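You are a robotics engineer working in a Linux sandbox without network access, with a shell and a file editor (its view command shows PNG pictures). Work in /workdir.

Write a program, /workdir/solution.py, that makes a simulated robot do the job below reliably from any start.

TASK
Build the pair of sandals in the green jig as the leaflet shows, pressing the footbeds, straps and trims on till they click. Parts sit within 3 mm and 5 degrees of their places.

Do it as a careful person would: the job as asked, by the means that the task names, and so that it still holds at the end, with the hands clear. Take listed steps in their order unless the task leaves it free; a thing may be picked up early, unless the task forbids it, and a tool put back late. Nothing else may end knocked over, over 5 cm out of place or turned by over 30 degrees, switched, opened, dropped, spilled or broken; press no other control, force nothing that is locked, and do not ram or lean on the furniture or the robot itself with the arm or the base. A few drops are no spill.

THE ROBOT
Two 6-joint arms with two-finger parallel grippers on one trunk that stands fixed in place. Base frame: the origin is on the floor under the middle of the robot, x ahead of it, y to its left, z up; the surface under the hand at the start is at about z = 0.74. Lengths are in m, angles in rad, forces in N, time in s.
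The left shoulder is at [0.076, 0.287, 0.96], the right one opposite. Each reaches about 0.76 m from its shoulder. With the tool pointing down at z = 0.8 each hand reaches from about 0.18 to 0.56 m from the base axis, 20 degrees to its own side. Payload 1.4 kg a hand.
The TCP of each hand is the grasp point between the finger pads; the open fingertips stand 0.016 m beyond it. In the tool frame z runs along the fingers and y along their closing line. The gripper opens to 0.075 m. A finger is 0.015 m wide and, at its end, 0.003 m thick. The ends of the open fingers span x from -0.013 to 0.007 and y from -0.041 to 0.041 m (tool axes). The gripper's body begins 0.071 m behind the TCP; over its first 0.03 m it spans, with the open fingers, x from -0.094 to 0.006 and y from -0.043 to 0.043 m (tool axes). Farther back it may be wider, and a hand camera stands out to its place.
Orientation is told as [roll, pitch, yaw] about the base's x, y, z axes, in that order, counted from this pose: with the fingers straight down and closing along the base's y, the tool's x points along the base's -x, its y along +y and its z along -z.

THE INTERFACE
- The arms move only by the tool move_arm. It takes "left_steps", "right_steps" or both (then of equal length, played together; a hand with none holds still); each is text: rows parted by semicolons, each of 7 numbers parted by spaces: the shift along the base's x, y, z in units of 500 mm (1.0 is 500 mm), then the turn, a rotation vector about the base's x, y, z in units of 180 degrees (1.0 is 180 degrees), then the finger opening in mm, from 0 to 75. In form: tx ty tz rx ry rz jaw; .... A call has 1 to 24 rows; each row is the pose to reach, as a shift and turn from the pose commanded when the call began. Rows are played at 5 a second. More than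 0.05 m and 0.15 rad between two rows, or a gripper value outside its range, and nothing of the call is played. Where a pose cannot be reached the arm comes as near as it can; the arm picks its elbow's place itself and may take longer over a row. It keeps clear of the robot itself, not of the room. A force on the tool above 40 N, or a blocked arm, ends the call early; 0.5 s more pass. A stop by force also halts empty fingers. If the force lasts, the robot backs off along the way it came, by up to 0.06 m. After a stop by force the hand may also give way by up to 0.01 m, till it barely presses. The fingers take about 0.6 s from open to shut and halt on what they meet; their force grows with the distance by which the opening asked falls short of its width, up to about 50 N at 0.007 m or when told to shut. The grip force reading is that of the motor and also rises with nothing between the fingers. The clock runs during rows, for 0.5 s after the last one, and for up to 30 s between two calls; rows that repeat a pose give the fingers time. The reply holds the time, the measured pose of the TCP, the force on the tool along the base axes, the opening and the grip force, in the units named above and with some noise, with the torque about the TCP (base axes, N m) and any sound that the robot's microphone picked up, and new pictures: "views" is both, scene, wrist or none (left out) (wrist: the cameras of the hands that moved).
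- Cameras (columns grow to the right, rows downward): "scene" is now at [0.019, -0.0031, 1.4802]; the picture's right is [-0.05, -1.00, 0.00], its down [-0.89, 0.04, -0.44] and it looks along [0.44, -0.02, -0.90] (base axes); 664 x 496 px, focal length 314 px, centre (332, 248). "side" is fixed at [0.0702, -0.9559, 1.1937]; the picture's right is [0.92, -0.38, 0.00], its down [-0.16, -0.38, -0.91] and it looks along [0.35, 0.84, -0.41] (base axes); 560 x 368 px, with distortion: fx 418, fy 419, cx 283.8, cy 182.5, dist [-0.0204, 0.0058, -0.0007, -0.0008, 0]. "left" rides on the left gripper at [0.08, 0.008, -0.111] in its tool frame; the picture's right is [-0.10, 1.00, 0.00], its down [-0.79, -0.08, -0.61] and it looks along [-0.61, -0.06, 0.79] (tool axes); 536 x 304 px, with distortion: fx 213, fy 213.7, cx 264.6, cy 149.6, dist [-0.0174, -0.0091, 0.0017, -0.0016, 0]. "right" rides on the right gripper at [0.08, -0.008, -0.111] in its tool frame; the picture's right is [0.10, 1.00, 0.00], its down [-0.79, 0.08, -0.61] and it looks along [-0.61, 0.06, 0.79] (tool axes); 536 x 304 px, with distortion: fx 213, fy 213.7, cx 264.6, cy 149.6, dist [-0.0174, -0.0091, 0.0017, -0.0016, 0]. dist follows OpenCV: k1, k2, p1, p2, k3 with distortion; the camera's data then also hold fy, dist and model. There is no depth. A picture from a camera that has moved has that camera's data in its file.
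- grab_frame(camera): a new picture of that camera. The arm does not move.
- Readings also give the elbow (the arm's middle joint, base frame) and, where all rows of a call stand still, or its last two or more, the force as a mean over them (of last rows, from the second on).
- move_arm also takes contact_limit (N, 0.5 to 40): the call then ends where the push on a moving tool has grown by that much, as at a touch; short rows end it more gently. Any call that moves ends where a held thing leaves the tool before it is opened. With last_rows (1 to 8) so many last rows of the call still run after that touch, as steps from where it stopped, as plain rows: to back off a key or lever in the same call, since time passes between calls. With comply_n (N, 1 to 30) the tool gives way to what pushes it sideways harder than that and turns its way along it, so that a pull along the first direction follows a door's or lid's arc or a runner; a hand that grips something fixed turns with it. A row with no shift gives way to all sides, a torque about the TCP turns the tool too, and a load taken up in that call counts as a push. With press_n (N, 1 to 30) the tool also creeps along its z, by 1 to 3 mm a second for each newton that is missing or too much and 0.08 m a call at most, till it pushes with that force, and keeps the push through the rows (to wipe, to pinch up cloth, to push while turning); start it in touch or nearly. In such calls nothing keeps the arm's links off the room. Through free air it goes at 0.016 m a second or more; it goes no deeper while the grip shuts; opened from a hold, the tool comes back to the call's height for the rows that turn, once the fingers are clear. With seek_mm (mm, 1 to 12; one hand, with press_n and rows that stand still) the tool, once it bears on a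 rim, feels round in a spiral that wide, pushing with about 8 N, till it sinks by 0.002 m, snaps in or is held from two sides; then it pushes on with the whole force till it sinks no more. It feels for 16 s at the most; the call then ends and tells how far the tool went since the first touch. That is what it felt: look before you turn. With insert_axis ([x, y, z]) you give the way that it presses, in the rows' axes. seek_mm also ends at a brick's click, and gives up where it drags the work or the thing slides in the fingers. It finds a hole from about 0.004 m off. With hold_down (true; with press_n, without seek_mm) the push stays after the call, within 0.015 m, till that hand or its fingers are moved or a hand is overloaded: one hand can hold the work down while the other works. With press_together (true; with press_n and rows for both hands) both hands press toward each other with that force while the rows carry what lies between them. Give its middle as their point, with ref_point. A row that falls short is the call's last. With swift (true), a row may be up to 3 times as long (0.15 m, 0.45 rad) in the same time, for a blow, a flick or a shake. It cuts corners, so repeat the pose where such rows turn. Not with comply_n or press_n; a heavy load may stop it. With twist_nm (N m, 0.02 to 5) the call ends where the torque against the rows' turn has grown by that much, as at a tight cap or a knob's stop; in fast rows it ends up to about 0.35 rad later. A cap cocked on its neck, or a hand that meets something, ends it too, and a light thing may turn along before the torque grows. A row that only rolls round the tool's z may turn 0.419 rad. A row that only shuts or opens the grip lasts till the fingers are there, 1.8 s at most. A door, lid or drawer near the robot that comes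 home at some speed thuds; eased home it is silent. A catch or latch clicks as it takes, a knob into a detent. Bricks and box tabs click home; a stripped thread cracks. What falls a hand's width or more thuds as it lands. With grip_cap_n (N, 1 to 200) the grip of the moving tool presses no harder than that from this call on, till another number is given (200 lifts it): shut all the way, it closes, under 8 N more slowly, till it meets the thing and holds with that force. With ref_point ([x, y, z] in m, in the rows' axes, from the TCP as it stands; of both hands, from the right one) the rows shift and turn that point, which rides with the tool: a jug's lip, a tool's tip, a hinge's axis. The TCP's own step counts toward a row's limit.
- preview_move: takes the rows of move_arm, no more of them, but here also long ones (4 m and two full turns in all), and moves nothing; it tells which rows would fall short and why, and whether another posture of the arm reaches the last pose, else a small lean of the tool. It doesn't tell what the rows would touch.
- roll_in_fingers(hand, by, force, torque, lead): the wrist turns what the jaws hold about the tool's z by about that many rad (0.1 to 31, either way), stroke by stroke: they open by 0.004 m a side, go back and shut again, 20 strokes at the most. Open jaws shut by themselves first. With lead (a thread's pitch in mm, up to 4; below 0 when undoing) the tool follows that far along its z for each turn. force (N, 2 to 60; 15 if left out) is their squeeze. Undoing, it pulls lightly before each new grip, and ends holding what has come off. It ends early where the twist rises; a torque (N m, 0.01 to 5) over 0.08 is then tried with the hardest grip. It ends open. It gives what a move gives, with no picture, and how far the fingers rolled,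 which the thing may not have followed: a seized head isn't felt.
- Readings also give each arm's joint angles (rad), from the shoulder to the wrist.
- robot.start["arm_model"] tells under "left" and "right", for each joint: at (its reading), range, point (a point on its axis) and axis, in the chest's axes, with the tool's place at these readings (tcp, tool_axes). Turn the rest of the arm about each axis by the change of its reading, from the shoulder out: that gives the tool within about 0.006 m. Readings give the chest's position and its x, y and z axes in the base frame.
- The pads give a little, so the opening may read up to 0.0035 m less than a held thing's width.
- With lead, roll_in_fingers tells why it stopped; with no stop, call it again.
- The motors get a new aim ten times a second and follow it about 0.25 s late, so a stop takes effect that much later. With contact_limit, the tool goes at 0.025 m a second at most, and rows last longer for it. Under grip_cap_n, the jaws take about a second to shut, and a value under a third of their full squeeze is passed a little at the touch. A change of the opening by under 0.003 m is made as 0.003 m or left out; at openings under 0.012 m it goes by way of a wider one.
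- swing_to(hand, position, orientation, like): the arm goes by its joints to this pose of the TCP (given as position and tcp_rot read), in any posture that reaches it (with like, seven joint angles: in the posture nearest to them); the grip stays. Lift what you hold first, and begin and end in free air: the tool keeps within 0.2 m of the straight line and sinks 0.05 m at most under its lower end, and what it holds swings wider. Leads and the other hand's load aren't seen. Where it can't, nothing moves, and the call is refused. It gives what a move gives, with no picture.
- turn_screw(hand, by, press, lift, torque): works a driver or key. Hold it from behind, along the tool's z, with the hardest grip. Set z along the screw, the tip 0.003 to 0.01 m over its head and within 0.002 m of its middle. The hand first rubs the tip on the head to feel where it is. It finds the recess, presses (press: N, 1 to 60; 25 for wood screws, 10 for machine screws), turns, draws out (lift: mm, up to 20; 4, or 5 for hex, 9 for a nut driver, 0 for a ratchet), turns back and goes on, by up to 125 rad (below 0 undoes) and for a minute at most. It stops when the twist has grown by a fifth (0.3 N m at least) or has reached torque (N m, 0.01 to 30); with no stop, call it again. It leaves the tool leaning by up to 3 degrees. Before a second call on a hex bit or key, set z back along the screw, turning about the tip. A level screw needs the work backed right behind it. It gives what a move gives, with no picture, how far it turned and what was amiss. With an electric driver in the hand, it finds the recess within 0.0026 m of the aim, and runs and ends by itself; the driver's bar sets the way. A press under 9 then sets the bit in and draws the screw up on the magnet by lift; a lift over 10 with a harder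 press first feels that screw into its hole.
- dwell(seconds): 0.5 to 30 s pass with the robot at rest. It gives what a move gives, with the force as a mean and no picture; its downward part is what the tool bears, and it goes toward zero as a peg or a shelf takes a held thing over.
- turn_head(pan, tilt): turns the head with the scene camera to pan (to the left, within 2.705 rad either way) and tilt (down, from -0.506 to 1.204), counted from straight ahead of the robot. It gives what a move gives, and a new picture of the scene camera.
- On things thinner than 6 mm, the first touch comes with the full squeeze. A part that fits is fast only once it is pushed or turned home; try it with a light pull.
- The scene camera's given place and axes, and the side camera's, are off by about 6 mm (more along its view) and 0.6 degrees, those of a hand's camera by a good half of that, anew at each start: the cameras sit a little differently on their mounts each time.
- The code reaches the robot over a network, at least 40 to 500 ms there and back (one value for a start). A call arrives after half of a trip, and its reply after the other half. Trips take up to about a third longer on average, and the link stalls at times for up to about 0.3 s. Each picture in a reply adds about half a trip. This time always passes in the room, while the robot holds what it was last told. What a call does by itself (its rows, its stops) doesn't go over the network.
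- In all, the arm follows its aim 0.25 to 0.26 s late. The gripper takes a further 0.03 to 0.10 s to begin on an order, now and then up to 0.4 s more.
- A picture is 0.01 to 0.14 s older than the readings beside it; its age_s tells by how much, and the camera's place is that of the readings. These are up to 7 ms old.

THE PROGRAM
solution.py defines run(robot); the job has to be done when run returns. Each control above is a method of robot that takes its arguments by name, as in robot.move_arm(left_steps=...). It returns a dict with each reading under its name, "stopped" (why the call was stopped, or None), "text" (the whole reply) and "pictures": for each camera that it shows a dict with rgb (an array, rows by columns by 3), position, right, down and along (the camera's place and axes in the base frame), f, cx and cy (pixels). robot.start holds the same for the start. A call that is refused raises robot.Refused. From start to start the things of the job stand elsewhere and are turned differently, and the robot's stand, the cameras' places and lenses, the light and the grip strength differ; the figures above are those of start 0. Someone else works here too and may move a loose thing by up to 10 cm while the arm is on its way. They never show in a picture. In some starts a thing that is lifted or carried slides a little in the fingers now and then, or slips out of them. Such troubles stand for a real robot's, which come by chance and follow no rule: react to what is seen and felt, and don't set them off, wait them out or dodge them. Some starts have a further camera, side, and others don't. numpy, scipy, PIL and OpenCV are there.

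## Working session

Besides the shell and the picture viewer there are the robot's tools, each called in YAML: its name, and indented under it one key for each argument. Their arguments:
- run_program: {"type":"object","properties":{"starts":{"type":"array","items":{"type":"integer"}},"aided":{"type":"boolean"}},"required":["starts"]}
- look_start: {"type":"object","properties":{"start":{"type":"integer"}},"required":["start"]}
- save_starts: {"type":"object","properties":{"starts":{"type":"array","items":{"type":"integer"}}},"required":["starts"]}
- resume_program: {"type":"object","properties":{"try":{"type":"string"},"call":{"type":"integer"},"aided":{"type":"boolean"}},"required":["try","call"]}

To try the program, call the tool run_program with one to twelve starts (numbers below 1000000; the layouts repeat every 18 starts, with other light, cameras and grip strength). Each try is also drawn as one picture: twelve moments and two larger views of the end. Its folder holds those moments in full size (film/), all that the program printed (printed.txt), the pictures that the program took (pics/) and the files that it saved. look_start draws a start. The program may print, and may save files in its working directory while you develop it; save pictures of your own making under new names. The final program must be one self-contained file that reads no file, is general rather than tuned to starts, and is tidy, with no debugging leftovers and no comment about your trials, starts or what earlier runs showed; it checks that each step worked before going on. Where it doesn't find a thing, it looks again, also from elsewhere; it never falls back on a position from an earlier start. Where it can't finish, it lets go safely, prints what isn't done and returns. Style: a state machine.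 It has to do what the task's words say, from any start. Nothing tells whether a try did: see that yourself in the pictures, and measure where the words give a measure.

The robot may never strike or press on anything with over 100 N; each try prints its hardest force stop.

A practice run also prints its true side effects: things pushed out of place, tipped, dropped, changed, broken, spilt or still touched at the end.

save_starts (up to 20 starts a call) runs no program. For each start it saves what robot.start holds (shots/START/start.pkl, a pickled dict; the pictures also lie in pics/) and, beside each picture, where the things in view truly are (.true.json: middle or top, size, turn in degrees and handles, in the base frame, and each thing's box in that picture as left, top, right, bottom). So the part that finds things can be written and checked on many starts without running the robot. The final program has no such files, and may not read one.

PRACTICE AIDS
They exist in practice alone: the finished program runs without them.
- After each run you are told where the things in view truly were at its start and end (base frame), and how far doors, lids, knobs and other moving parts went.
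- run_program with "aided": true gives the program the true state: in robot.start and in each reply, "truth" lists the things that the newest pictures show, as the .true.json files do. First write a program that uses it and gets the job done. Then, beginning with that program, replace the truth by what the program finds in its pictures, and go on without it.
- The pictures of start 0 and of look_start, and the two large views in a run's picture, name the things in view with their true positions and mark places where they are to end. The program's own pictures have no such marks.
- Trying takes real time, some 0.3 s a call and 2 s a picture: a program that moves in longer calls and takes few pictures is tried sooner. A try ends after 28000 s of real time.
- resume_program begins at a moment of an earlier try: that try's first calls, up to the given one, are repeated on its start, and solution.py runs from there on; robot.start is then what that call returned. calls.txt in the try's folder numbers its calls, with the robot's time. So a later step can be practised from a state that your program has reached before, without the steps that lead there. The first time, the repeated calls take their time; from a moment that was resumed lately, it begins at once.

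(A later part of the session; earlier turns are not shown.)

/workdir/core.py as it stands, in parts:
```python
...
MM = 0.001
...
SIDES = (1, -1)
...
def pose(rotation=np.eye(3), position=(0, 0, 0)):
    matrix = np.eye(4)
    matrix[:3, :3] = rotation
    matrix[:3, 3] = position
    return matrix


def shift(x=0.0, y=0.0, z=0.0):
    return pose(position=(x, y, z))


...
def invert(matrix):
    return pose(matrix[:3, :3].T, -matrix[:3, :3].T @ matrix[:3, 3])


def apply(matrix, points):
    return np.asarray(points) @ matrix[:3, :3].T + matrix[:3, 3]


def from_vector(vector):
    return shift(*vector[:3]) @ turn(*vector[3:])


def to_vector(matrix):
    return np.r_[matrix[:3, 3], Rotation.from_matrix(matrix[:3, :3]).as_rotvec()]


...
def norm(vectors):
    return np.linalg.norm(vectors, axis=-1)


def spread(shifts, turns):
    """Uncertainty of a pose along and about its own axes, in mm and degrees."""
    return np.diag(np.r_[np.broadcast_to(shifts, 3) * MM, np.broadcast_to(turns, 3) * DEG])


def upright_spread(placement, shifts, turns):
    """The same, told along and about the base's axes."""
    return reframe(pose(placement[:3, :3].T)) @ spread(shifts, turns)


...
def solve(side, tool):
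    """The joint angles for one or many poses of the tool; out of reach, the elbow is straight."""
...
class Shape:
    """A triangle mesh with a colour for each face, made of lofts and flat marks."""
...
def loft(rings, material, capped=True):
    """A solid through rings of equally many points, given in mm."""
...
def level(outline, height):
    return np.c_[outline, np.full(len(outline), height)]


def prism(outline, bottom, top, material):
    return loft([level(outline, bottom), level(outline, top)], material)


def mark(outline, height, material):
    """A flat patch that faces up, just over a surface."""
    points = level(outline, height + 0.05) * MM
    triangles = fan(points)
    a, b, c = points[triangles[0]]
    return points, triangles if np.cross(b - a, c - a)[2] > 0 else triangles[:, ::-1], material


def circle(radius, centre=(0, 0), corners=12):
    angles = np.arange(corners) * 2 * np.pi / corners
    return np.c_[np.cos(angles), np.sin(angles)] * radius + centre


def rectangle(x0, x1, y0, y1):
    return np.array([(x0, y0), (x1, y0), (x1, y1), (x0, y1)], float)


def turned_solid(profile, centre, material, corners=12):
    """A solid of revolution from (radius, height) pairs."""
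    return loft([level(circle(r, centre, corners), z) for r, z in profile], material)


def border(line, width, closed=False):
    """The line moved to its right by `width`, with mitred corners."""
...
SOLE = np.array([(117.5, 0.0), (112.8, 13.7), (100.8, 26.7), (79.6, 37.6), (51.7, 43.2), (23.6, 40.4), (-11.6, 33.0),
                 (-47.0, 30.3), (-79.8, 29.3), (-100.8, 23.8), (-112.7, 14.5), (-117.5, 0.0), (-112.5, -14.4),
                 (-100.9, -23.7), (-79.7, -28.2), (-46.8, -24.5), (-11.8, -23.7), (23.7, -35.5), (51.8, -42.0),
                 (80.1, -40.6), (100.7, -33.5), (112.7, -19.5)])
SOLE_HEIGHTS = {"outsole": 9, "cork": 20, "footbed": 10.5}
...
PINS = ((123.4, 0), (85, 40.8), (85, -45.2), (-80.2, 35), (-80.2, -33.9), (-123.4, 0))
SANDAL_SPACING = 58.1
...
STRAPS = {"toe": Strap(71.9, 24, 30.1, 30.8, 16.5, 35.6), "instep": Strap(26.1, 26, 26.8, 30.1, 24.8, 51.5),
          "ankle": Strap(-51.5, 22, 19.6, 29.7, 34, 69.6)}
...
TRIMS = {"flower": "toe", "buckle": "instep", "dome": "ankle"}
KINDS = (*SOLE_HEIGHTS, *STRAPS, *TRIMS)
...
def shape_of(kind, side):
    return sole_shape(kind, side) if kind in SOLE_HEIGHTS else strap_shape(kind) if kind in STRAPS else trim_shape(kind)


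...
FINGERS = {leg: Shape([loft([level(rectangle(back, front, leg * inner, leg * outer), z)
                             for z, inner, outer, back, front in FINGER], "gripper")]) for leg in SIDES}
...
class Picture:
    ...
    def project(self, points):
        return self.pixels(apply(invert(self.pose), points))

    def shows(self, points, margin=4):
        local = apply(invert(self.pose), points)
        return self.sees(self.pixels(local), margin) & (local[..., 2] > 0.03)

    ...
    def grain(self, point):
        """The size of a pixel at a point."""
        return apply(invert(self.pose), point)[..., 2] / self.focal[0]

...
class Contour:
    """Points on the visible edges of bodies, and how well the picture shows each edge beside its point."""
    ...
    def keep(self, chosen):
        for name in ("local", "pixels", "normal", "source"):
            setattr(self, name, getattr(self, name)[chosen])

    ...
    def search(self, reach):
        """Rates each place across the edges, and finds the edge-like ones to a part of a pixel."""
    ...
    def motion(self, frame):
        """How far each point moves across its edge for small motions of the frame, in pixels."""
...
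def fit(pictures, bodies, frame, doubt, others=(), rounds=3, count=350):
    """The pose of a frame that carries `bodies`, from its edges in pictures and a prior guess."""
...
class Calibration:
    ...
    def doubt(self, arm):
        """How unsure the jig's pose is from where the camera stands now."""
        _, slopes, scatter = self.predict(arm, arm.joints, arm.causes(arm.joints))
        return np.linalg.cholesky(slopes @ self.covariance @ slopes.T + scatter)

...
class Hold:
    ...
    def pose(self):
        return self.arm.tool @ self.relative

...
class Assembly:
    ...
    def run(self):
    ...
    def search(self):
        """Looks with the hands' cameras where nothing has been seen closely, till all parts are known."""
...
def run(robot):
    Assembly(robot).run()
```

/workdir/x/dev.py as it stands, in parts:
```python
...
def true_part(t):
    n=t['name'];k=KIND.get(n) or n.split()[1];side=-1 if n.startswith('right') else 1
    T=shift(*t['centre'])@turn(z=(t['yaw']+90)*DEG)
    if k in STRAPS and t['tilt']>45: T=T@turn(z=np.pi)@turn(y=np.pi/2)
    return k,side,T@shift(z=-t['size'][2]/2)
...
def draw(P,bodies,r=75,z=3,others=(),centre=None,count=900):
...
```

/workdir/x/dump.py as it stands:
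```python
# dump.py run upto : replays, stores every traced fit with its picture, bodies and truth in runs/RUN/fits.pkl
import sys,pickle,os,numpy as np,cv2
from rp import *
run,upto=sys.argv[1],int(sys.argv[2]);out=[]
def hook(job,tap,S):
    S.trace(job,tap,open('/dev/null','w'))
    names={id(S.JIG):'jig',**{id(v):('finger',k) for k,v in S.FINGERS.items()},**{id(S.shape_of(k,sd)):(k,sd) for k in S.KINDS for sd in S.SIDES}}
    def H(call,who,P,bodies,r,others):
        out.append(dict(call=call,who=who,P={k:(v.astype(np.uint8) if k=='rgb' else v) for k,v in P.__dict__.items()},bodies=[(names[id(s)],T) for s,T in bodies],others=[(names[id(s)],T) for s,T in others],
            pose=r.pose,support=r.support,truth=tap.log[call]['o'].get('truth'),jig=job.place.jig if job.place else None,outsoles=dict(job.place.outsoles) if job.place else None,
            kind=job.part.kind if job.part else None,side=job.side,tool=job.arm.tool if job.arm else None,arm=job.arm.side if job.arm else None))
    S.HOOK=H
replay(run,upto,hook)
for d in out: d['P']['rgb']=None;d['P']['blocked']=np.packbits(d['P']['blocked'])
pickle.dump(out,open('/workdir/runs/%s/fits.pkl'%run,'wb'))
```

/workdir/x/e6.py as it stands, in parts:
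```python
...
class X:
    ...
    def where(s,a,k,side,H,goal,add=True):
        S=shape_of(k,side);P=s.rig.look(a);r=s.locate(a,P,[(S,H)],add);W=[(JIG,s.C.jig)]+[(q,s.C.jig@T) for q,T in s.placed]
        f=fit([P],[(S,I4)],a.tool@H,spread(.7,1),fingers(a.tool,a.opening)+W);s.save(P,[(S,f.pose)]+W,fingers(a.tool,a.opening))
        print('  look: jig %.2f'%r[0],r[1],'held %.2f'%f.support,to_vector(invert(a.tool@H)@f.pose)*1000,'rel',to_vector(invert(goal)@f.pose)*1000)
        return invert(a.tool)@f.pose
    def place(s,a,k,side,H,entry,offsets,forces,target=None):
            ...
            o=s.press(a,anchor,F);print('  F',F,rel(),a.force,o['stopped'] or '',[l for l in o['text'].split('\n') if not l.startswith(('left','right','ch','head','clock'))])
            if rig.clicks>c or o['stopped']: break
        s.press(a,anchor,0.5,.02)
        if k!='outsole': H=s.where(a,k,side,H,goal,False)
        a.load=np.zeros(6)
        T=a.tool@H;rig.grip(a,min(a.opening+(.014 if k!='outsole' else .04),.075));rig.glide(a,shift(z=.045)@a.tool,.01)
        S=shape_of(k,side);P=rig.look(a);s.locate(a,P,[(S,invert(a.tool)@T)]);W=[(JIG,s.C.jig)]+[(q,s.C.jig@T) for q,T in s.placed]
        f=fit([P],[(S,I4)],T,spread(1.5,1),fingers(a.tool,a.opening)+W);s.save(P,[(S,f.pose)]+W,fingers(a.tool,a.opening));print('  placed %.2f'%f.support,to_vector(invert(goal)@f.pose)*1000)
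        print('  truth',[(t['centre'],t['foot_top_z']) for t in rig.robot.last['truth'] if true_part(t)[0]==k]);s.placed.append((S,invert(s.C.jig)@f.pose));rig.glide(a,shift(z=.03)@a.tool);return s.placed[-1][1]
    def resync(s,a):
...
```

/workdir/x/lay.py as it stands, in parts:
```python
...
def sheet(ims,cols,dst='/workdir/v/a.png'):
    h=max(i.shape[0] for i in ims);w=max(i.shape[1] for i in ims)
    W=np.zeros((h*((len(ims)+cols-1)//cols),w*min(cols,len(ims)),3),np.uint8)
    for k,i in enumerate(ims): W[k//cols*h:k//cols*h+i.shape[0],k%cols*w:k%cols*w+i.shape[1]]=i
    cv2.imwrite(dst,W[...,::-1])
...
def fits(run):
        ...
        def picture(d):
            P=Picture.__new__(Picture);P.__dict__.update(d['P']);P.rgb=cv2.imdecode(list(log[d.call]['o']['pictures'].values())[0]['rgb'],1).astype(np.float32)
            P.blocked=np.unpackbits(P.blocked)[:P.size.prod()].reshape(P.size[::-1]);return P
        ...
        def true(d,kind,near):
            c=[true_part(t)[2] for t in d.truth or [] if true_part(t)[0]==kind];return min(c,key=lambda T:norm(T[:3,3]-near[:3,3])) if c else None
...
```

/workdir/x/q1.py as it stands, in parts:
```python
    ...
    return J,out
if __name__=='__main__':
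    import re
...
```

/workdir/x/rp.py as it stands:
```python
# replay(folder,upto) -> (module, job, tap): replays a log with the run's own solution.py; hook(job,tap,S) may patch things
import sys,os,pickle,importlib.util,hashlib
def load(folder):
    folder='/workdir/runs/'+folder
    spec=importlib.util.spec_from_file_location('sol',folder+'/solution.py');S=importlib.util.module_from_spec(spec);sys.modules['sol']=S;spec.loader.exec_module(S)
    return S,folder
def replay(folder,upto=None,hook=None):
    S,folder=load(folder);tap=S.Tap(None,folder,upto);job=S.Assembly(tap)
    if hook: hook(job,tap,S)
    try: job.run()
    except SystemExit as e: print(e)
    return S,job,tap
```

View /workdir/v/a.png

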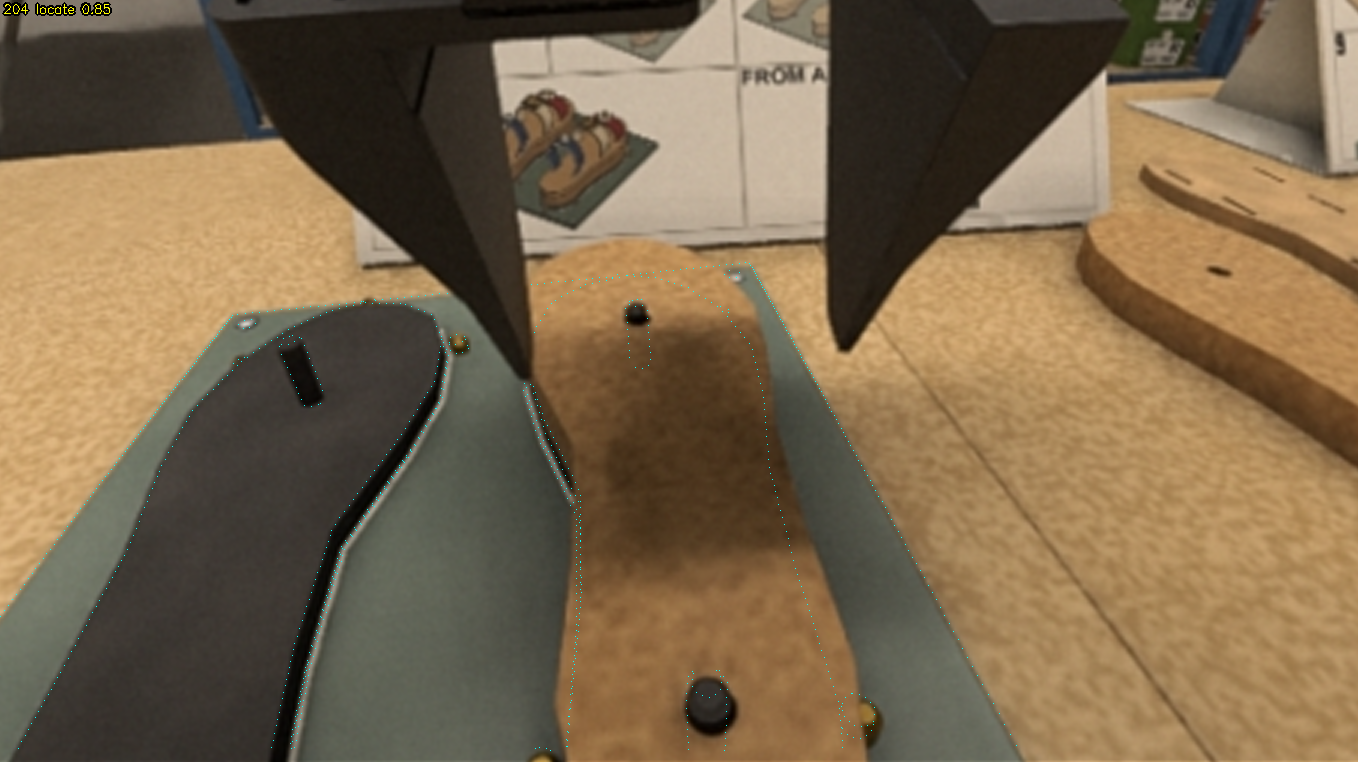

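```bash
cd /workdir/x && cat > f4.py <<'E'
from lay import *
for run,J in(('027_start3',shift(.45,.02,.748)),('027_start7',shift(.5,-.08,.748))):
    F=fits(run);print(run)
    for i,d in enumerate(F):
        if d.who=='locate' and d.kind in ('cork','footbed','outsole') and (d.call in(57,61,86,102,144,162,204,219,248,264,272,291,304,324) if run[-1]=='3' else d.call in(68,84,117,135,143,171,223,251,267)):
            e=[e for e in F[i:i+3] if e.call==d.call and e.who in('find_in_place','find_in_hand')][0]
            P=d.picture;rel=invert(e.picture.pose)@e.pose;T=e.true(e.kind,e.pose);out=[]
            for name,bodies,doubt in(('as run',None,0),('wide',d.bodies,spread(5,1.5)),('jig only',d.bodies[:1],spread(5,1.5))):
                if bodies is None: pose_,sup,sd=d.pose,d.support,0
                else:
                    f=fit([P],bodies,d.pose,doubt,d.others+[(s,d.pose@t) for s,t in d.bodies[len(bodies):]],count=900,rounds=4);pose_,sup,sd=f.pose,f.support,norm(f.doubt[0])*1000
                est=(invert(pose_)@P.pose@rel)[:3,3];out.append('%s %.2f sd %.1f %s'%(name,sup,sd,(est-(invert(J)@T)[:3,3])*1000))
            print(d.call,d.kind,d.side,d.arm,' | '.join(out))
E
OMP_NUM_THREADS=1 python3 f4.py
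```

```text
027_start3
57 outsole 1 1 as run 0.90 sd 0.0 [-0.5 -1.6  1.8] | wide 0.88 sd 0.1 [-0.4 -1.6  1.7] | jig only 0.88 sd 0.1 [-0.4 -1.6  1.7]
61 outsole 1 1 as run 0.89 sd 0.0 [-0.3 -1.   2. ] | wide 0.90 sd 0.2 [-0.3 -1.   2. ] | jig only 0.90 sd 0.2 [-0.3 -1.   2. ]
86 outsole -1 -1 as run 0.91 sd 0.0 [0.1 0.8 1.9] | wide 0.92 sd 0.2 [0.1 0.8 1.8] | jig only 0.90 sd 0.2 [0.1 0.8 1.9]
102 cork -1 1 as run 0.82 sd 0.0 [-3.  -0.2  0.6] | wide 0.84 sd 0.2 [-1.   0.1 -3. ] | jig only 0.88 sd 0.3 [-2.6 -0.8  0.1]
144 cork -1 1 as run 0.86 sd 0.0 [-3.5 -0.9  0.5] | wide 0.87 sd 0.5 [-3.1 -1.   0.3] | jig only 0.92 sd 0.5 [-3.  -1.   0.1]
162 cork -1 1 as run 0.84 sd 0.0 [-3.3 -1.1 -0.3] | wide 0.85 sd 0.4 [-2.7 -1.1 -0.4] | jig only 0.89 sd 0.3 [-3.4 -1.1 -0.4]
204 cork -1 1 as run 0.85 sd 0.0 [-3.2 -0.4  0.4] | wide 0.86 sd 0.3 [-2.9 -0.5  0.4] | jig only 0.92 sd 0.4 [-3.5 -0.6  0.3]
219 cork 1 -1 as run 0.90 sd 0.0 [-1.5 -1.3  1.4] | wide 0.88 sd 0.6 [-2.  -1.3  1.7] | jig only 0.95 sd 0.8 [-1.6 -0.6  0.9]
248 cork 1 -1 as run 0.85 sd 0.0 [-2.4 -1.4  2.2] | wide 0.82 sd 0.3 [-2.3 -1.5  2.2] | jig only 0.89 sd 0.5 [-2.7 -1.   1.7]
264 cork 1 1 as run 0.88 sd 0.0 [-1.  -0.7  1.4] | wide 0.89 sd 0.1 [-0.8 -0.7  1.3] | jig only 0.94 sd 0.2 [-0.9 -0.1  0.4]
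272 cork 1 1 as run 0.84 sd 0.0 [-1.1 -1.2  2.4] | wide 0.86 sd 0.1 [-0.6 -1.3  2.1] | jig only 0.89 sd 0.1 [-1.3 -0.6  1.4]
291 footbed 1 1 as run 0.87 sd 0.0 [-0.8 -1.2  1.9] | wide 0.88 sd 0.2 [-1.2 -0.9  1.7] | jig only 0.96 sd 0.2 [-0.9 -1.2  1.5]
304 footbed 1 1 as run 0.86 sd 0.0 [-1.2 -0.5  2.3] | wide 0.87 sd 0.2 [-1.2 -0.4  2.3] | jig only 0.92 sd 0.3 [-1.8  0.3  1.3]
324 footbed -1 -1 as run 0.87 sd 0.0 [-1.5  0.5  0.8] | wide 0.88 sd 0.2 [-1.4  0.6  0.8] | jig only 0.95 sd 0.2 [-1.6  1.1  1.5]
027_start7
68 outsole 1 1 as run 0.90 sd 0.0 [-0.7 -0.5  1.1] | wide 0.89 sd 0.3 [-0.8 -0.5  1.2] | jig only 0.89 sd 0.3 [-0.8 -0.5  1.2]
84 outsole -1 -1 as run 0.90 sd 0.0 [-2.6  0.4  0.1] | wide 0.91 sd 0.2 [-2.7  0.4  0.1] | jig only 0.97 sd 0.3 [-2.2  0.1 -0.1]
117 cork -1 1 as run 0.83 sd 0.0 [-2.8  0.2  0.9] | wide 0.83 sd 0.2 [-2.6  0.2  0.8] | jig only 0.87 sd 0.3 [-2.6 -0.1  0.8]
135 cork 1 -1 as run 0.87 sd 0.0 [-2.3  0.4 -0.1] | wide 0.87 sd 0.2 [-2.1  0.3 -0.3] | jig only 0.88 sd 0.7 [-1.7 -1.1  0.8]
143 cork 1 -1 as run 0.75 sd 0.0 [-2.9 -0.3  0.2] | wide 0.76 sd 0.5 [-3.2 -0.1  0.2] | jig only 0.82 sd 0.6 [ 1.2  1.5 -1.6]
171 cork 1 1 as run 0.80 sd 0.0 [-3.   0.7  0.2] | wide 0.77 sd 0.2 [-3.2  0.7  0.1] | jig only 0.75 sd 0.3 [-2.7  0.8 -0.3]
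223 cork 1 1 as run 0.85 sd 0.0 [-2.4  0.2  0. ] | wide 0.87 sd 0.2 [-2.2  0.3 -0.1] | jig only 0.91 sd 1.4 [-2.8  0.2  0.9]
251 cork 1 -1 as run 0.78 sd 0.0 [-3.5  0.5  0.2] | wide 0.77 sd 0.5 [-3.4  0.7  0. ] | jig only 0.87 sd 1.7 [ 0.5  1.4 -1.2]
267 cork 1 -1 as run 0.83 sd 0.0 [-2.7  0.5 -0.3] | wide 0.86 sd 0.2 [-3.   0.8 -0.3] | jig only 0.86 sd 0.3 [-1.5  1.2 -0.8]
```

```bash
cd /workdir/x && cat sf.py | head -70; cat ../src/c_mesh.py
```

```text
import sys;sys.path.insert(0,'/workdir');sys.path.insert(0,'/workdir/x')
import pickle,time
import cv0
from cv0 import wr,tile,load
from core import *
np.set_printoptions(precision=3,suppress=True,linewidth=170)
def pic(c):
    return Picture(dict(rgb=c.rgb,f=c.f[0],fy=c.f[1],cx=c.c[0],cy=c.c[1],dist=c.k,right=c.T[:3,0],down=c.T[:3,1],along=c.T[:3,2],position=c.T[:3,3]))
def draw(P,bodies,r=75,z=3,others=(),centre=None,count=900):
    c=Contour(P,bodies,others,count)
    u=centre if centre is not None else (c.pixels.min(0)+c.pixels.max(0))/2 if len(c.pixels) else P.centre
    rx,ry=(r,r) if np.isscalar(r) else r
    M=np.array([[-z,0,rx*z+u[0]*z],[0,-z,ry*z+u[1]*z]],float)
    im=cv2.warpAffine(np.clip(P.rgb,0,255).astype(np.uint8),M,(int(2*rx*z),int(2*ry*z)),flags=cv2.INTER_CUBIC)
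    if len(c.pixels):
      for p in c.pixels@M[:,:2].T+M[:,2]:
        x,y=np.rint(p).astype(int)
        if 0<=x<im.shape[1] and 0<=y<im.shape[0]: im[y,x]=(0,255,255)
    return im
def views(): return pickle.load(open('/workdir/views.pkl','rb'))
def shapefit(items,make,p0,sp,extra=None,iters=6,count=400,verbose=True):
    """items: dict(P,T,T0,D); make(p,item)->Shape; extra(p)->normalised residuals"""
    p=np.array(p0,float);sp=np.array(sp,float);n=len(p)
    for it in range(iters):
        H=np.diag(1/sp**2);g=(np.array(p0)-p)/sp**2;cache={};back=[];rms=[]
        if extra:
            r=np.array(extra(p));J=np.stack([(np.array(extra(p+np.eye(n)[i]*.01))-r)/.01 for i in range(n)],1);H=H+J.T@J;g=g-J.T@r
        for I in items:
            k=I.get('key')
            if k not in cache:
                S=make(p,I);cache[k]=S,np.stack([(make(p+np.eye(n)[i]*.01,I).points-S.points)/.01 for i in range(n)],-1)
            S,dP=cache[k];P=I['P']
            e=fit([P],[(S,np.eye(4))],I['T'],I['D']*.15,rounds=1,count=count) ;I['T']=e.pose;I['sup']=e.support
            c=Contour(P,[(S,I['T'])],(),count)
            if len(c.local)<10: continue
            c.search(3);A=c.motion(I['T']);a,b=c.source[:,1].astype(int),c.source[:,2].astype(int);s=c.source[:,3][:,None,None]
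            B=np.einsum('nk,nkp->np',A[:,:3],dP[a]*(1-s)+dP[b]*s)
            wd=max(.5,1.5-.25*it);cl=c.rating/(1+(c.found/wd)**2)**2;j=cl.argmax(1);i=np.arange(len(j));r=c.found[i,j];w=cl[i,j]*c.worth*min(c.pitch,5)/5/.4**2
            Di=np.linalg.inv(I['D']);x=Di@to_vector(invert(I['T0'])@I['T'])
            Haa=A.T@(A*w[:,None])+Di.T@Di;Hab=A.T@(B*w[:,None]);ga=A.T@(w*r)-Di.T@x
            K=np.linalg.inv(Haa);H=H+B.T@(B*w[:,None])-Hab.T@K@Hab;g=g+B.T@(w*r)-Hab.T@K@ga;back.append((I,K,ga,Hab));rms.append(np.sqrt((w*r*r).sum()/w.sum()))
        d=np.linalg.solve(H,g);p=p+d
        for I,K,ga,Hab in back: I['T']=I['T']@from_vector(K@(ga-Hab@d))
        if verbose and (it==iters-1 or verbose>1): print(it,'rms %.3f sup %.2f'%(np.mean(rms),np.mean([I['sup'] for I in items])),np.round(p,2).tolist())
    if verbose: print('  sd',np.round(np.sqrt(np.diag(np.linalg.inv(H))),2).tolist())
    return p
import core
def colours(items,make):
    """observed colour / nearby bench, regressed on the faces' rise"""
    keep=dict(core.COLOURS);names=list(keep);sh=Shape.shades
    for i,n in enumerate(names): core.COLOURS[n]=((i+2,0,0),(0,0,0))
    Shape.shades=lambda s,T:np.c_[s.colours[:,0,0],s.normals@T[2,:3],np.zeros(len(s.normals))]
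    acc={}
    for I in items:
        S=make(I);P=I['P'];px=P.project(apply(I['T'],S.points));lo=np.maximum(px.min(0)-22,0).astype(int);hi=np.minimum(px.max(0)+22,P.size-1).astype(int)
        U,Vv=np.meshgrid(np.arange(lo[0],hi[0]),np.arange(lo[1],hi[1]));K=np.array([[P.focal[0],0,P.centre[0]],[0,P.focal[1],P.centre[1]],[0,0,1]])
        n=cv2.undistortPoints(np.c_[U.ravel(),Vv.ravel()].astype(float)[:,None],K,P.lens)[:,0]
        ne,co=cast(P.pose,[(S,I['T'])],np.c_[n,np.ones(len(n))]);co=co.reshape(*U.shape,3);m=(ne>0).reshape(U.shape);im=P.rgb[Vv,U]
        d=ndimage.distance_transform_edt(~m);ring=(d>3)&(d<10);b=np.median(im[ring],0)
        ring&=(np.abs(im/im.sum(-1,keepdims=True).clip(1)-b/b.sum()).max(-1)<.025)&(im.sum(-1)>.45*b.sum())
        B=np.stack([ndimage.gaussian_filter(im[...,c]*ring,8,truncate=8) for c in range(3)],-1)/(ndimage.gaussian_filter(ring*1.,8,truncate=8)[...,None]+1e-12)
        flat=(ndimage.maximum_filter(co[...,0],3)==ndimage.minimum_filter(co[...,0],3))&(ndimage.maximum_filter(co[...,1],3)-ndimage.minimum_filter(co[...,1],3)<.4)&m
        flat&=ndimage.distance_transform_edt(m)<25
        for i,nm in enumerate(names):
            for lab,sel in (('top',co[...,1]>.8),('mid',(co[...,1]>.35)&(co[...,1]<.65)),('wall',abs(co[...,1])<.25)):
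                s=flat&(co[...,0]==i+2)&sel
                if s.sum()>2: acc.setdefault((nm,lab),[]).append(np.median(im[s]/B[s],0))
    core.COLOURS.update(keep);Shape.shades=sh
    for k,a in acc.items(): print('  ',k,len(a),np.round(np.median(a,0),2).tolist(),'sd',np.round(np.std(a,0),2).tolist())


# ---------------------------------------------------------------- surfaces

class Shape:
    """A triangle mesh with a colour for each face, made of lofts and flat marks."""

    def __init__(self, pieces, metal=None):
        points, faces, colours = [], [], []
        for vertices, triangles, material in pieces:
            faces.append(np.array(triangles) + sum(map(len, points)))
            points.append(vertices)
            colours += [material] * len(triangles)
        self.points, self.faces = np.vstack(points), np.vstack(faces)
        self.colours = np.array([COLOURS[material] for material in colours])
        self.metal, self.shiny = metal, np.array(colours) == str(metal)
        corners = self.points[self.faces]
        normals = np.cross(corners[:, 1] - corners[:, 0], corners[:, 2] - corners[:, 0])
        self.normals = normals / np.maximum(norm(normals), 1e-15)[:, None]
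        owners = {}
        for index, face in enumerate(self.faces.tolist()):
            for pair in zip(face, face[1:] + face[:1]):
                owners.setdefault(tuple(sorted(pair)), []).append(index)
        self.edges = np.array(list(owners))
        self.edge_faces = np.array([(found[0], found[-1]) for found in owners.values()])
        first, second = self.edge_faces.T
        self.sharp = (first == second) | ((self.normals[first] * self.normals[second]).sum(1) < 0.6)

    def shades(self, placement, eye):
        """Each face's colour, lit from above, as a share of the bench's colour; a metal mirrors the room."""
        normals, sight = self.normals @ placement[:3, :3].T, placement[:3, 3] - eye
        rise, top, wall = normals[:, 2:], self.colours[:, 0], self.colours[:, 1]
        shades = np.where(rise > 0, wall + (top - wall) * rise, wall * (1 + 0.3 * rise))
        if self.metal:
            mirrored = (sight[2] - 2 * (normals @ sight) * normals[:, 2])[self.shiny] / norm(sight)
            shades[self.shiny] = np.transpose([np.interp(mirrored, MIRROR_RISES, row) for row in zip(*MIRRORS[self.metal])])
        return shades


def fan(ring):
    """Triangles that fill a simple polygon in the xy plane, by clipping its ears."""
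    def area(a, b, c):
        return (b[0] - a[0]) * (c[1] - a[1]) - (b[1] - a[1]) * (c[0] - a[0])

    left = list(range(len(ring)))
    sense = np.sign(sum(area(ring[0], a, b) for a, b in zip(ring[1:], ring[2:])))
    triangles = []
    while len(left) > 3:
        for k in range(len(left)):
            ear = [left[k - 1], left[k], left[(k + 1) % len(left)]]
            a, b, c = ring[ear]
            if sense * area(a, b, c) > 0 and not any(
                    min(sense * area(*side, ring[i]) for side in ((a, b), (b, c), (c, a))) > 0
                    for i in left if i not in ear):
                break
        triangles.append(ear)
        left.remove(ear[1])
    return np.array(triangles + [left])


def loft(rings, material, capped=True):
    """A solid through rings of equally many points, given in mm."""
    rings = np.array(rings, float) * MM
    count, size = rings.shape[:2]
    cap = fan(rings[0]) if size > 4 else np.array([[0, 1, 2], [0, 2, 3]])
    triangles = [*cap[:, ::-1], *(cap + (count - 1) * size)] if capped else []
    for ring, k in itertools.product(range(count - 1), range(size)):
        a, b = ring * size + k, ring * size + (k + 1) % size
        triangles += [(a, b, b + size), (a, b + size, a + size)]
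    points, triangles = rings.reshape(-1, 3), np.array(triangles)
    inside_out = np.linalg.det(points[triangles]).sum() < 0
    return points, triangles[:, ::-1] if inside_out else triangles, material


def level(outline, height):
    return np.c_[outline, np.full(len(outline), height)]


def prism(outline, bottom, top, material):
    return loft([level(outline, bottom), level(outline, top)], material)


def mark(outline, height, material):
    """A flat patch that faces up, just over a surface."""
    points = level(outline, height + 0.05) * MM
    triangles = fan(points)
    a, b, c = points[triangles[0]]
    return points, triangles if np.cross(b - a, c - a)[2] > 0 else triangles[:, ::-1], material


def circle(radius, centre=(0, 0), corners=12):
    angles = np.arange(corners) * 2 * np.pi / corners
    return np.c_[np.cos(angles), np.sin(angles)] * radius + centre


def rectangle(x0, x1, y0, y1):
    return np.array([(x0, y0), (x1, y0), (x1, y1), (x0, y1)], float)


def turned_solid(profile, centre, material, corners=12):
    """A solid of revolution from (radius, height) pairs."""
    return loft([level(circle(r, centre, corners), z) for r, z in profile], material)


def border(line, width, closed=False):
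    """The line moved to its right by `width`, with mitred corners."""
    ends = (line[-1], line[0]) if closed else (2 * line[0] - line[1], 2 * line[-1] - line[-2])
    steps = np.diff(np.vstack([ends[0], line, ends[1]]), axis=0)
    normals = steps[:, ::-1] * (1, -1) / norm(steps)[:, None]
    mitres = (normals[1:] + normals[:-1]) / (1 + (normals[1:] * normals[:-1]).sum(1))[:, None]
    return line + mitres * np.reshape(width, (-1, 1))
```

```bash
cd /workdir/x && export OMP_NUM_THREADS=1; (python3 dump.py 027_start11 1420 > /tmp/d11.txt 2>&1 &) ; cat > f5.py <<'E'
from lay import *
F=fits('027_start3');ims=[]
for d in [d for d in F if d.who=='locate' and d.call<62]:
    P=d.picture
    for side in SIDES:
        for x,y in [*PINS,(123,113-SANDAL_SPACING)]:
            p=apply(d.pose,np.array([x,(y+SANDAL_SPACING)*side,2])*MM)
            if P.shows(p,14) and P.grain(p)<.00085: ims.append((P.grain(p),draw(P,d.placed,12,7,d.others,centre=P.project(p),count=5000)))
ims.sort(key=lambda a:a[0]);sheet([i for _,i in ims[:16]],8)
E
python3 f5.py
```

```text
(no output)
```

View /workdir/v/a.png

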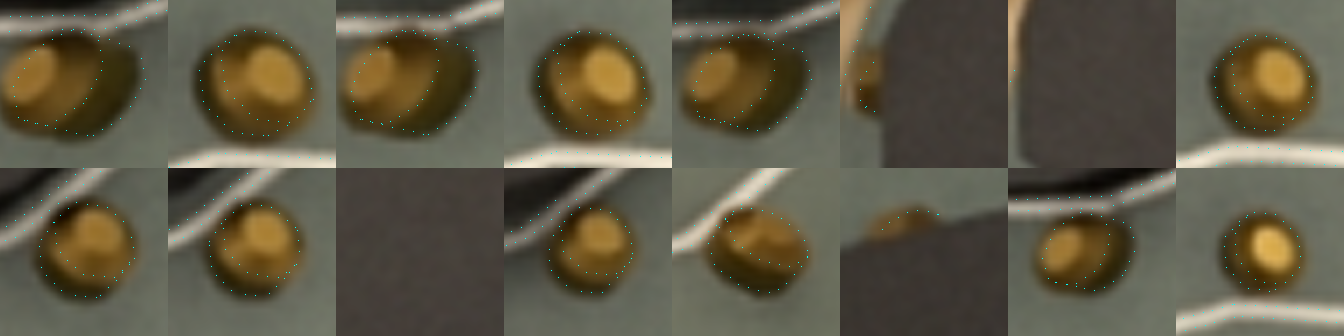

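```bash
cd /workdir/x && cat > ba.py <<'E'
from lay import *
import sys
np.set_printoptions(precision=2,suppress=True,linewidth=170)
P0=dict(sole=(SOLE.ravel(),1.),cork_grow=([0,0,0],.5),bed_grow=([0,0,0],.5),heights=([9,20,10.5],.5),pegs=([49,0,-84.4,0],.7),peg=([3.8,33.5,2.8,35,4.5],.5),
 plate=([134.8,124.8,8],1.),line=([.75,-.4,1.004,SANDAL_SPACING,0,.05],[.5,.5,.01,1,.5,.5]),pins=(np.ravel(PINS),1.),pin=([4,3,2.2,6],1.),screw=([4,123,113,1],1.),
 slots=([71.9,26.1,-51.5,30.1,26.8,19.6,.6,2.1],.5),
 toe=([24,30.1,30.8,16.5,35.6,3,7.6,7.6,2.2,4.8],.7),instep=([26,26.8,30.1,24.8,51.5,3,7.6,7.6,2.2,4.8],.7),ankle=([22,19.6,29.7,34,69.6,3,7.6,7.6,2.2,4.8],.7))
IDX={};n=0
for k,(v,s) in P0.items(): IDX[k]=slice(n,n+len(v));n+=len(v)
p0=np.concatenate([np.array(v,float) for v,s in P0.values()]);sp=np.concatenate([np.broadcast_to(s,len(v)) for v,s in P0.values()]).astype(float)
def make(p,kind,side):
    g={k:p[s] for k,s in IDX.items()};S=g['sole'].reshape(-1,2);pegs=g['pegs'].reshape(2,2)
    if kind=='jig':
        a,b,t=g['plate'];pieces=[prism(rectangle(-a,a,-b,b),-t,0,'jig')];o,i,sc,spc,dx,h=g['line'];r,h1,r2,h2=g['pin'];sr,sx,sy,sh=g['screw']
        for sd in SIDES:
            ol=S*sc+(dx,spc);pieces+=[mark(border(ol,o,True)*(1,sd),h,'line'),mark(border(ol,i,True)*(1,sd),h+.05,'jig')]
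            pieces+=[turned_solid([(r,0),(r,h1),(r2,h2)],(x,(y+SANDAL_SPACING)*sd),'brass',10) for x,y in g['pins'].reshape(-1,2)]
            pieces+=[mark(circle(sr,(sx*e,sy*sd),8),sh,'line') for e in SIDES]
        return pieces
    if kind in SOLE_HEIGHTS:
        h=g['heights'][KINDS.index(kind)];gr={'outsole':(0,0,0),'cork':g['cork_grow'],'footbed':g['bed_grow']}[kind];r,h1,r2,h2,rh=g['peg']
        pieces=[loft([level((border(S,w,True)+(gr[2],0))*(1,side),z) for w,z in((gr[0],0),(gr[1],h))],kind)]
        if kind=='outsole': pieces+=[turned_solid([(r,h),(r,h1),(r2,h2)],q*(1,side),kind,8) for q in pegs]
        elif kind=='cork': pieces+=[mark(circle(rh,q*(1,side)),h,'hole') for q in pegs]
        else:
            s=g['slots']
            for j,st in enumerate(STRAPS.values()):
                for leg in SIDES: pieces.append(mark(rectangle(-s[6]-st.band/2,s[6]+st.band/2,-s[7],s[7])+(s[j],leg*s[3+j]),h,'hole'))
        return pieces
    band,tab,wide,shoulder,crown,wall,knee,flat,pr,ph=g[kind]
    angles=np.linspace(0,np.pi/2,6);arch=np.c_[flat+(wide-flat)*np.cos(angles),shoulder+(crown-shoulder)*np.sin(angles)]
    half=np.vstack([[(tab,0),(tab,2),(tab,knee)],arch]);line=np.vstack([half,half[::-1]*(-1,1)]);taper=np.r_[.4,np.ones(len(line)-2),.4]
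    outer,inner=border(line,taper*wall/2),border(line,-taper*wall/2)
    rings=[[(-x,*a),(x,*a),(x,*b),(-x,*b)] for x,a,b in zip(band/2-1+taper,outer,inner)];top=crown+wall/2
    return [loft(rings,kind),prism(circle(pr,corners=8),top,top+ph,'brass')]
def pts(p,k,sd): return np.vstack([q[0] for q in make(p,k,sd)])
JIGS={'3':(.45,.02),'7':(.5,-.08),'11':(.55,-.03)}
def items(run,keep):
    J=shift(*JIGS[run.split('start')[1]],.748);out=[];F=fits(run)
    for i,d in enumerate(F):
        if d.who!='locate' or d.support<.7 or not d.truth or not keep(d): continue
        P=d.picture;G=J@invert(d.pose);P.pose=G@P.pose;B=[dict(k='jig',sd=1,T=J,T0=J,D=spread(.02,.005))];others=[(s,G@T) for s,T in d.others if s in FINGERS.values()]
        held=[e for e in F[i:i+3] if e.call==d.call and e.who=='find_in_hand']
        for t in d.truth:
            k,sd,T=true_part(t)
            if k in TRIMS: others.append((shape_of(k,1),T));continue
            inhand=held and held[0].kind==k and norm(T[:3,3]-(G@held[0].pose)[:3,3])<.01
            z=t['foot_top_z'][0];rest=t['tilt'] in(0,90) and (z==.74 or k=='outsole' and z==.748)
            if rest: T[2,3]+=z-apply(T,shape_of(k,sd if k in SOLE_HEIGHTS else 1).points)[:,2].min()
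            if t['tilt']>3 and not rest and not inhand: continue
            D=upright_spread(T,(.3,.3,.05 if rest else .3),(.01,.01,.3) if rest else (1,1,.3) if inhand else (.1,.1,.3))
            if inhand: T=pose((G@held[0].pose)[:3,:3],T[:3,3]);D=upright_spread(T,.4,1)
            B.append(dict(k=k,sd=sd if k in SOLE_HEIGHTS else 1,T=T,T0=T,D=D))
        out.append(dict(P=P,B=B,others=others,name='%s:%d'%(run[-2:],d.call),cam=(run,d.arm),C0=P.pose.copy()))
    return out
def adjust(I,p,iters,free=None):
    s=sp.copy()
    for k in IDX:
        if free is not None and k not in free: s[IDX[k]]=1e-4
    pri=np.where(s<1e-3,p,p0);n=len(p)
    for it in range(iters):
        H=np.diag(1/s**2);g=(pri-p)/s**2;cache={};back=[];stat={}
        def shape(k,sd):
            if (k,sd) not in cache:
                S=Shape(make(p,k,sd));dP=np.zeros((len(S.points),3,n))
                for i in range(n):
                    name=[q for q,sl in IDX.items() if sl.start<=i<sl.stop][0]
                    if s[i]>1e-3 and (name==k if name in STRAPS or k in STRAPS else True): dP[...,i]=(pts(p+np.eye(n)[i]*.001,k,sd)-S.points)/.001
                cache[k,sd]=S,dP
            return cache[k,sd]
        for item in I:
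            P,B=item['P'],item['B'];c=Contour(P,[(shape(b['k'],b['sd'])[0],b['T']) for b in B],item['others'],2500);wd=max(.5,1.6-.3*it);c.search(4)
            m=6*len(B)+6;A=np.zeros((len(c.local),m));Bm=np.zeros((len(c.local),n));A[:,:6]=-c.motion(P.pose);who=c.source[:,0].astype(int)
            Haa=np.zeros((m,m));ga=np.zeros(m);Di=np.linalg.inv(spread(5,1.5));Haa[:6,:6]=Di@Di;ga[:6]=-Di@Di@to_vector(invert(item['C0'])@P.pose)
            for j,b in enumerate(B):
                sel=who==j;sl=slice(6+6*j,12+6*j);Di=np.linalg.inv(b['D']);Haa[sl,sl]=Di.T@Di;ga[sl]=-Di.T@Di@to_vector(invert(b['T0'])@b['T'])
                if sel.any():
                    M=c.motion(b['T'])[sel];A[sel,sl]=M;dP=shape(b['k'],b['sd'])[1];u,v=c.source[sel,1].astype(int),c.source[sel,2].astype(int);sh=c.source[sel,3][:,None,None]
                    Bm[sel]=np.einsum('nk,nkp->np',M[:,:3],dP[u]*(1-sh)+dP[v]*sh)
            cl=c.rating/(1+(c.found/wd)**2)**2;j=cl.argmax(1);i=np.arange(len(j));r=c.found[i,j];w=cl[i,j]*c.worth*min(c.pitch,5)/5/.5**2*(c.local[:,2]<.4)
            for j,b in enumerate(B):
                a=stat.setdefault(b['k'],np.zeros(3));sel=who==j;a+=((w*r*r)[sel].sum(),w[sel].sum(),(c.worth*min(c.pitch,5)/5/.25*(c.local[:,2]<.4))[sel].sum())
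            Haa+=A.T@(A*w[:,None]);Hab=A.T@(Bm*w[:,None]);ga+=A.T@(w*r);K=np.linalg.inv(Haa)
            H=H+Bm.T@(Bm*w[:,None])-Hab.T@K@Hab;g=g+Bm.T@(w*r)-Hab.T@K@ga;back.append((item,K,ga,Hab));item['res']=(c.pixels,c.normal,r,w)
        d=np.linalg.solve(H,g);p=p+d
        for item,K,ga,Hab in back:
            x=K@(ga-Hab@d);item['P'].pose=item['P'].pose@from_vector(x[:6])
            for j,b in enumerate(item['B']): b['T']=b['T']@from_vector(x[6+6*j:12+6*j])
        print(it,' '.join('%s %.2f/%.2f'%(k,np.sqrt(a[0]/a[1]),a[1]/a[2]) for k,a in stat.items() if a[1]),flush=True)
    return p
if __name__=='__main__':
    I=items('027_start3',lambda d:d.call<105 or d.call%5==0 and d.call<600)+items('027_start7',lambda d:d.call<145)
    print(len(I));p=adjust(I,p0,3,());p=adjust(I,p,8)
    for k,sl in IDX.items(): print(k,p[sl].round(2).tolist())
    pickle.dump((p,[(i['name'],i['cam'],i['P'].pose,i['res'],[(b['k'],to_vector(invert(b['T0'])@b['T'])) for b in i['B']]) for i in I]),open('/tmp/ba.pkl','wb'))
E
time OMP_NUM_THREADS=1 python3 ba.py
```

```text
63
0 jig 0.38/0.86 outsole 0.59/0.72 cork 0.82/0.50 footbed 0.75/0.56 toe 0.67/0.64 instep 0.92/0.39 ankle 0.73/0.63
1 jig 0.29/0.87 outsole 0.31/0.86 cork 0.41/0.72 footbed 0.36/0.80 toe 0.32/0.81 instep 0.58/0.52 ankle 0.25/0.90
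2 jig 0.27/0.83 outsole 0.26/0.84 cork 0.32/0.74 footbed 0.28/0.80 toe 0.27/0.80 instep 0.41/0.56 ankle 0.20/0.89
0 jig 0.31/0.90 outsole 0.29/0.91 cork 0.36/0.85 footbed 0.31/0.88 toe 0.31/0.86 instep 0.49/0.68 ankle 0.21/0.92
1 jig 0.21/0.92 outsole 0.23/0.92 cork 0.25/0.88 footbed 0.24/0.89 toe 0.27/0.85 instep 0.38/0.68 ankle 0.19/0.92
2 jig 0.19/0.90 outsole 0.19/0.90 cork 0.22/0.86 footbed 0.22/0.87 toe 0.25/0.82 instep 0.34/0.64 ankle 0.18/0.89
3 jig 0.16/0.86 outsole 0.17/0.85 cork 0.19/0.80 footbed 0.19/0.81 toe 0.22/0.75 instep 0.27/0.58 ankle 0.17/0.84
4 jig 0.14/0.80 outsole 0.15/0.79 cork 0.16/0.74 footbed 0.17/0.74 toe 0.20/0.66 instep 0.23/0.50 ankle 0.15/0.78
5 jig 0.14/0.80 outsole 0.16/0.78 cork 0.16/0.73 footbed 0.16/0.74 toe 0.19/0.66 instep 0.23/0.49 ankle 0.16/0.77
6 jig 0.14/0.80 outsole 0.16/0.78 cork 0.17/0.73 footbed 0.16/0.74 toe 0.20/0.65 instep 0.23/0.49 ankle 0.15/0.77
7 jig 0.14/0.80 outsole 0.16/0.78 cork 0.16/0.73 footbed 0.16/0.75 toe 0.20/0.65 instep 0.23/0.49 ankle 0.15/0.77
sole [118.68, -0.56, 113.09, 13.79, 101.23, 26.56, 80.21, 37.4, 51.92, 42.9, 23.48, 40.09, -11.64, 32.79, -47.04, 30.01, -79.63, 29.08, -100.94, 23.46, -112.35, 14.59, -117.69, -0.27, -112.53, -14.85, -100.71, -24.16, -79.74, -28.68, -47.15, -24.97, -11.44, -24.03, 23.38, -35.82, 51.91, -42.41, 80.65, -41.38, 101.3, -34.09, 113.2, -20.13]
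cork_grow [-0.29, 0.15, -0.06]
bed_grow [0.05, 0.07, -0.29]
heights [8.85, 19.74, 10.81]
pegs [49.81, -0.27, -84.44, -0.28]
peg [3.96, 33.82, 2.84, 34.93, 4.77]
plate [134.31, 124.22, 6.67]
line [0.52, -0.38, 1.0, 58.08, -0.18, 0.72]
pins [122.8, -0.21, 84.89, 40.29, 84.84, -45.18, -79.78, 34.51, -79.81, -34.01, -122.41, -0.28]
pin [3.69, 5.55, 2.65, 6.96]
screw [2.78, 122.58, 112.29, 0.99]
slots [71.99, 25.83, -51.6, 30.17, 26.95, 19.64, 0.64, 2.12]
toe [24.16, 30.2, 31.04, 17.1, 36.29, 2.42, 7.43, 7.97, 2.36, 4.45]
instep [26.23, 26.7, 30.46, 25.37, 52.5, 2.91, 7.18, 7.68, 2.34, 4.17]
ankle [22.2, 19.72, 30.06, 34.27, 70.13, 2.52, 7.66, 7.49, 2.36, 5.22]
real	0m44.810s
user	0m43.993s
sys	0m0.225s
```

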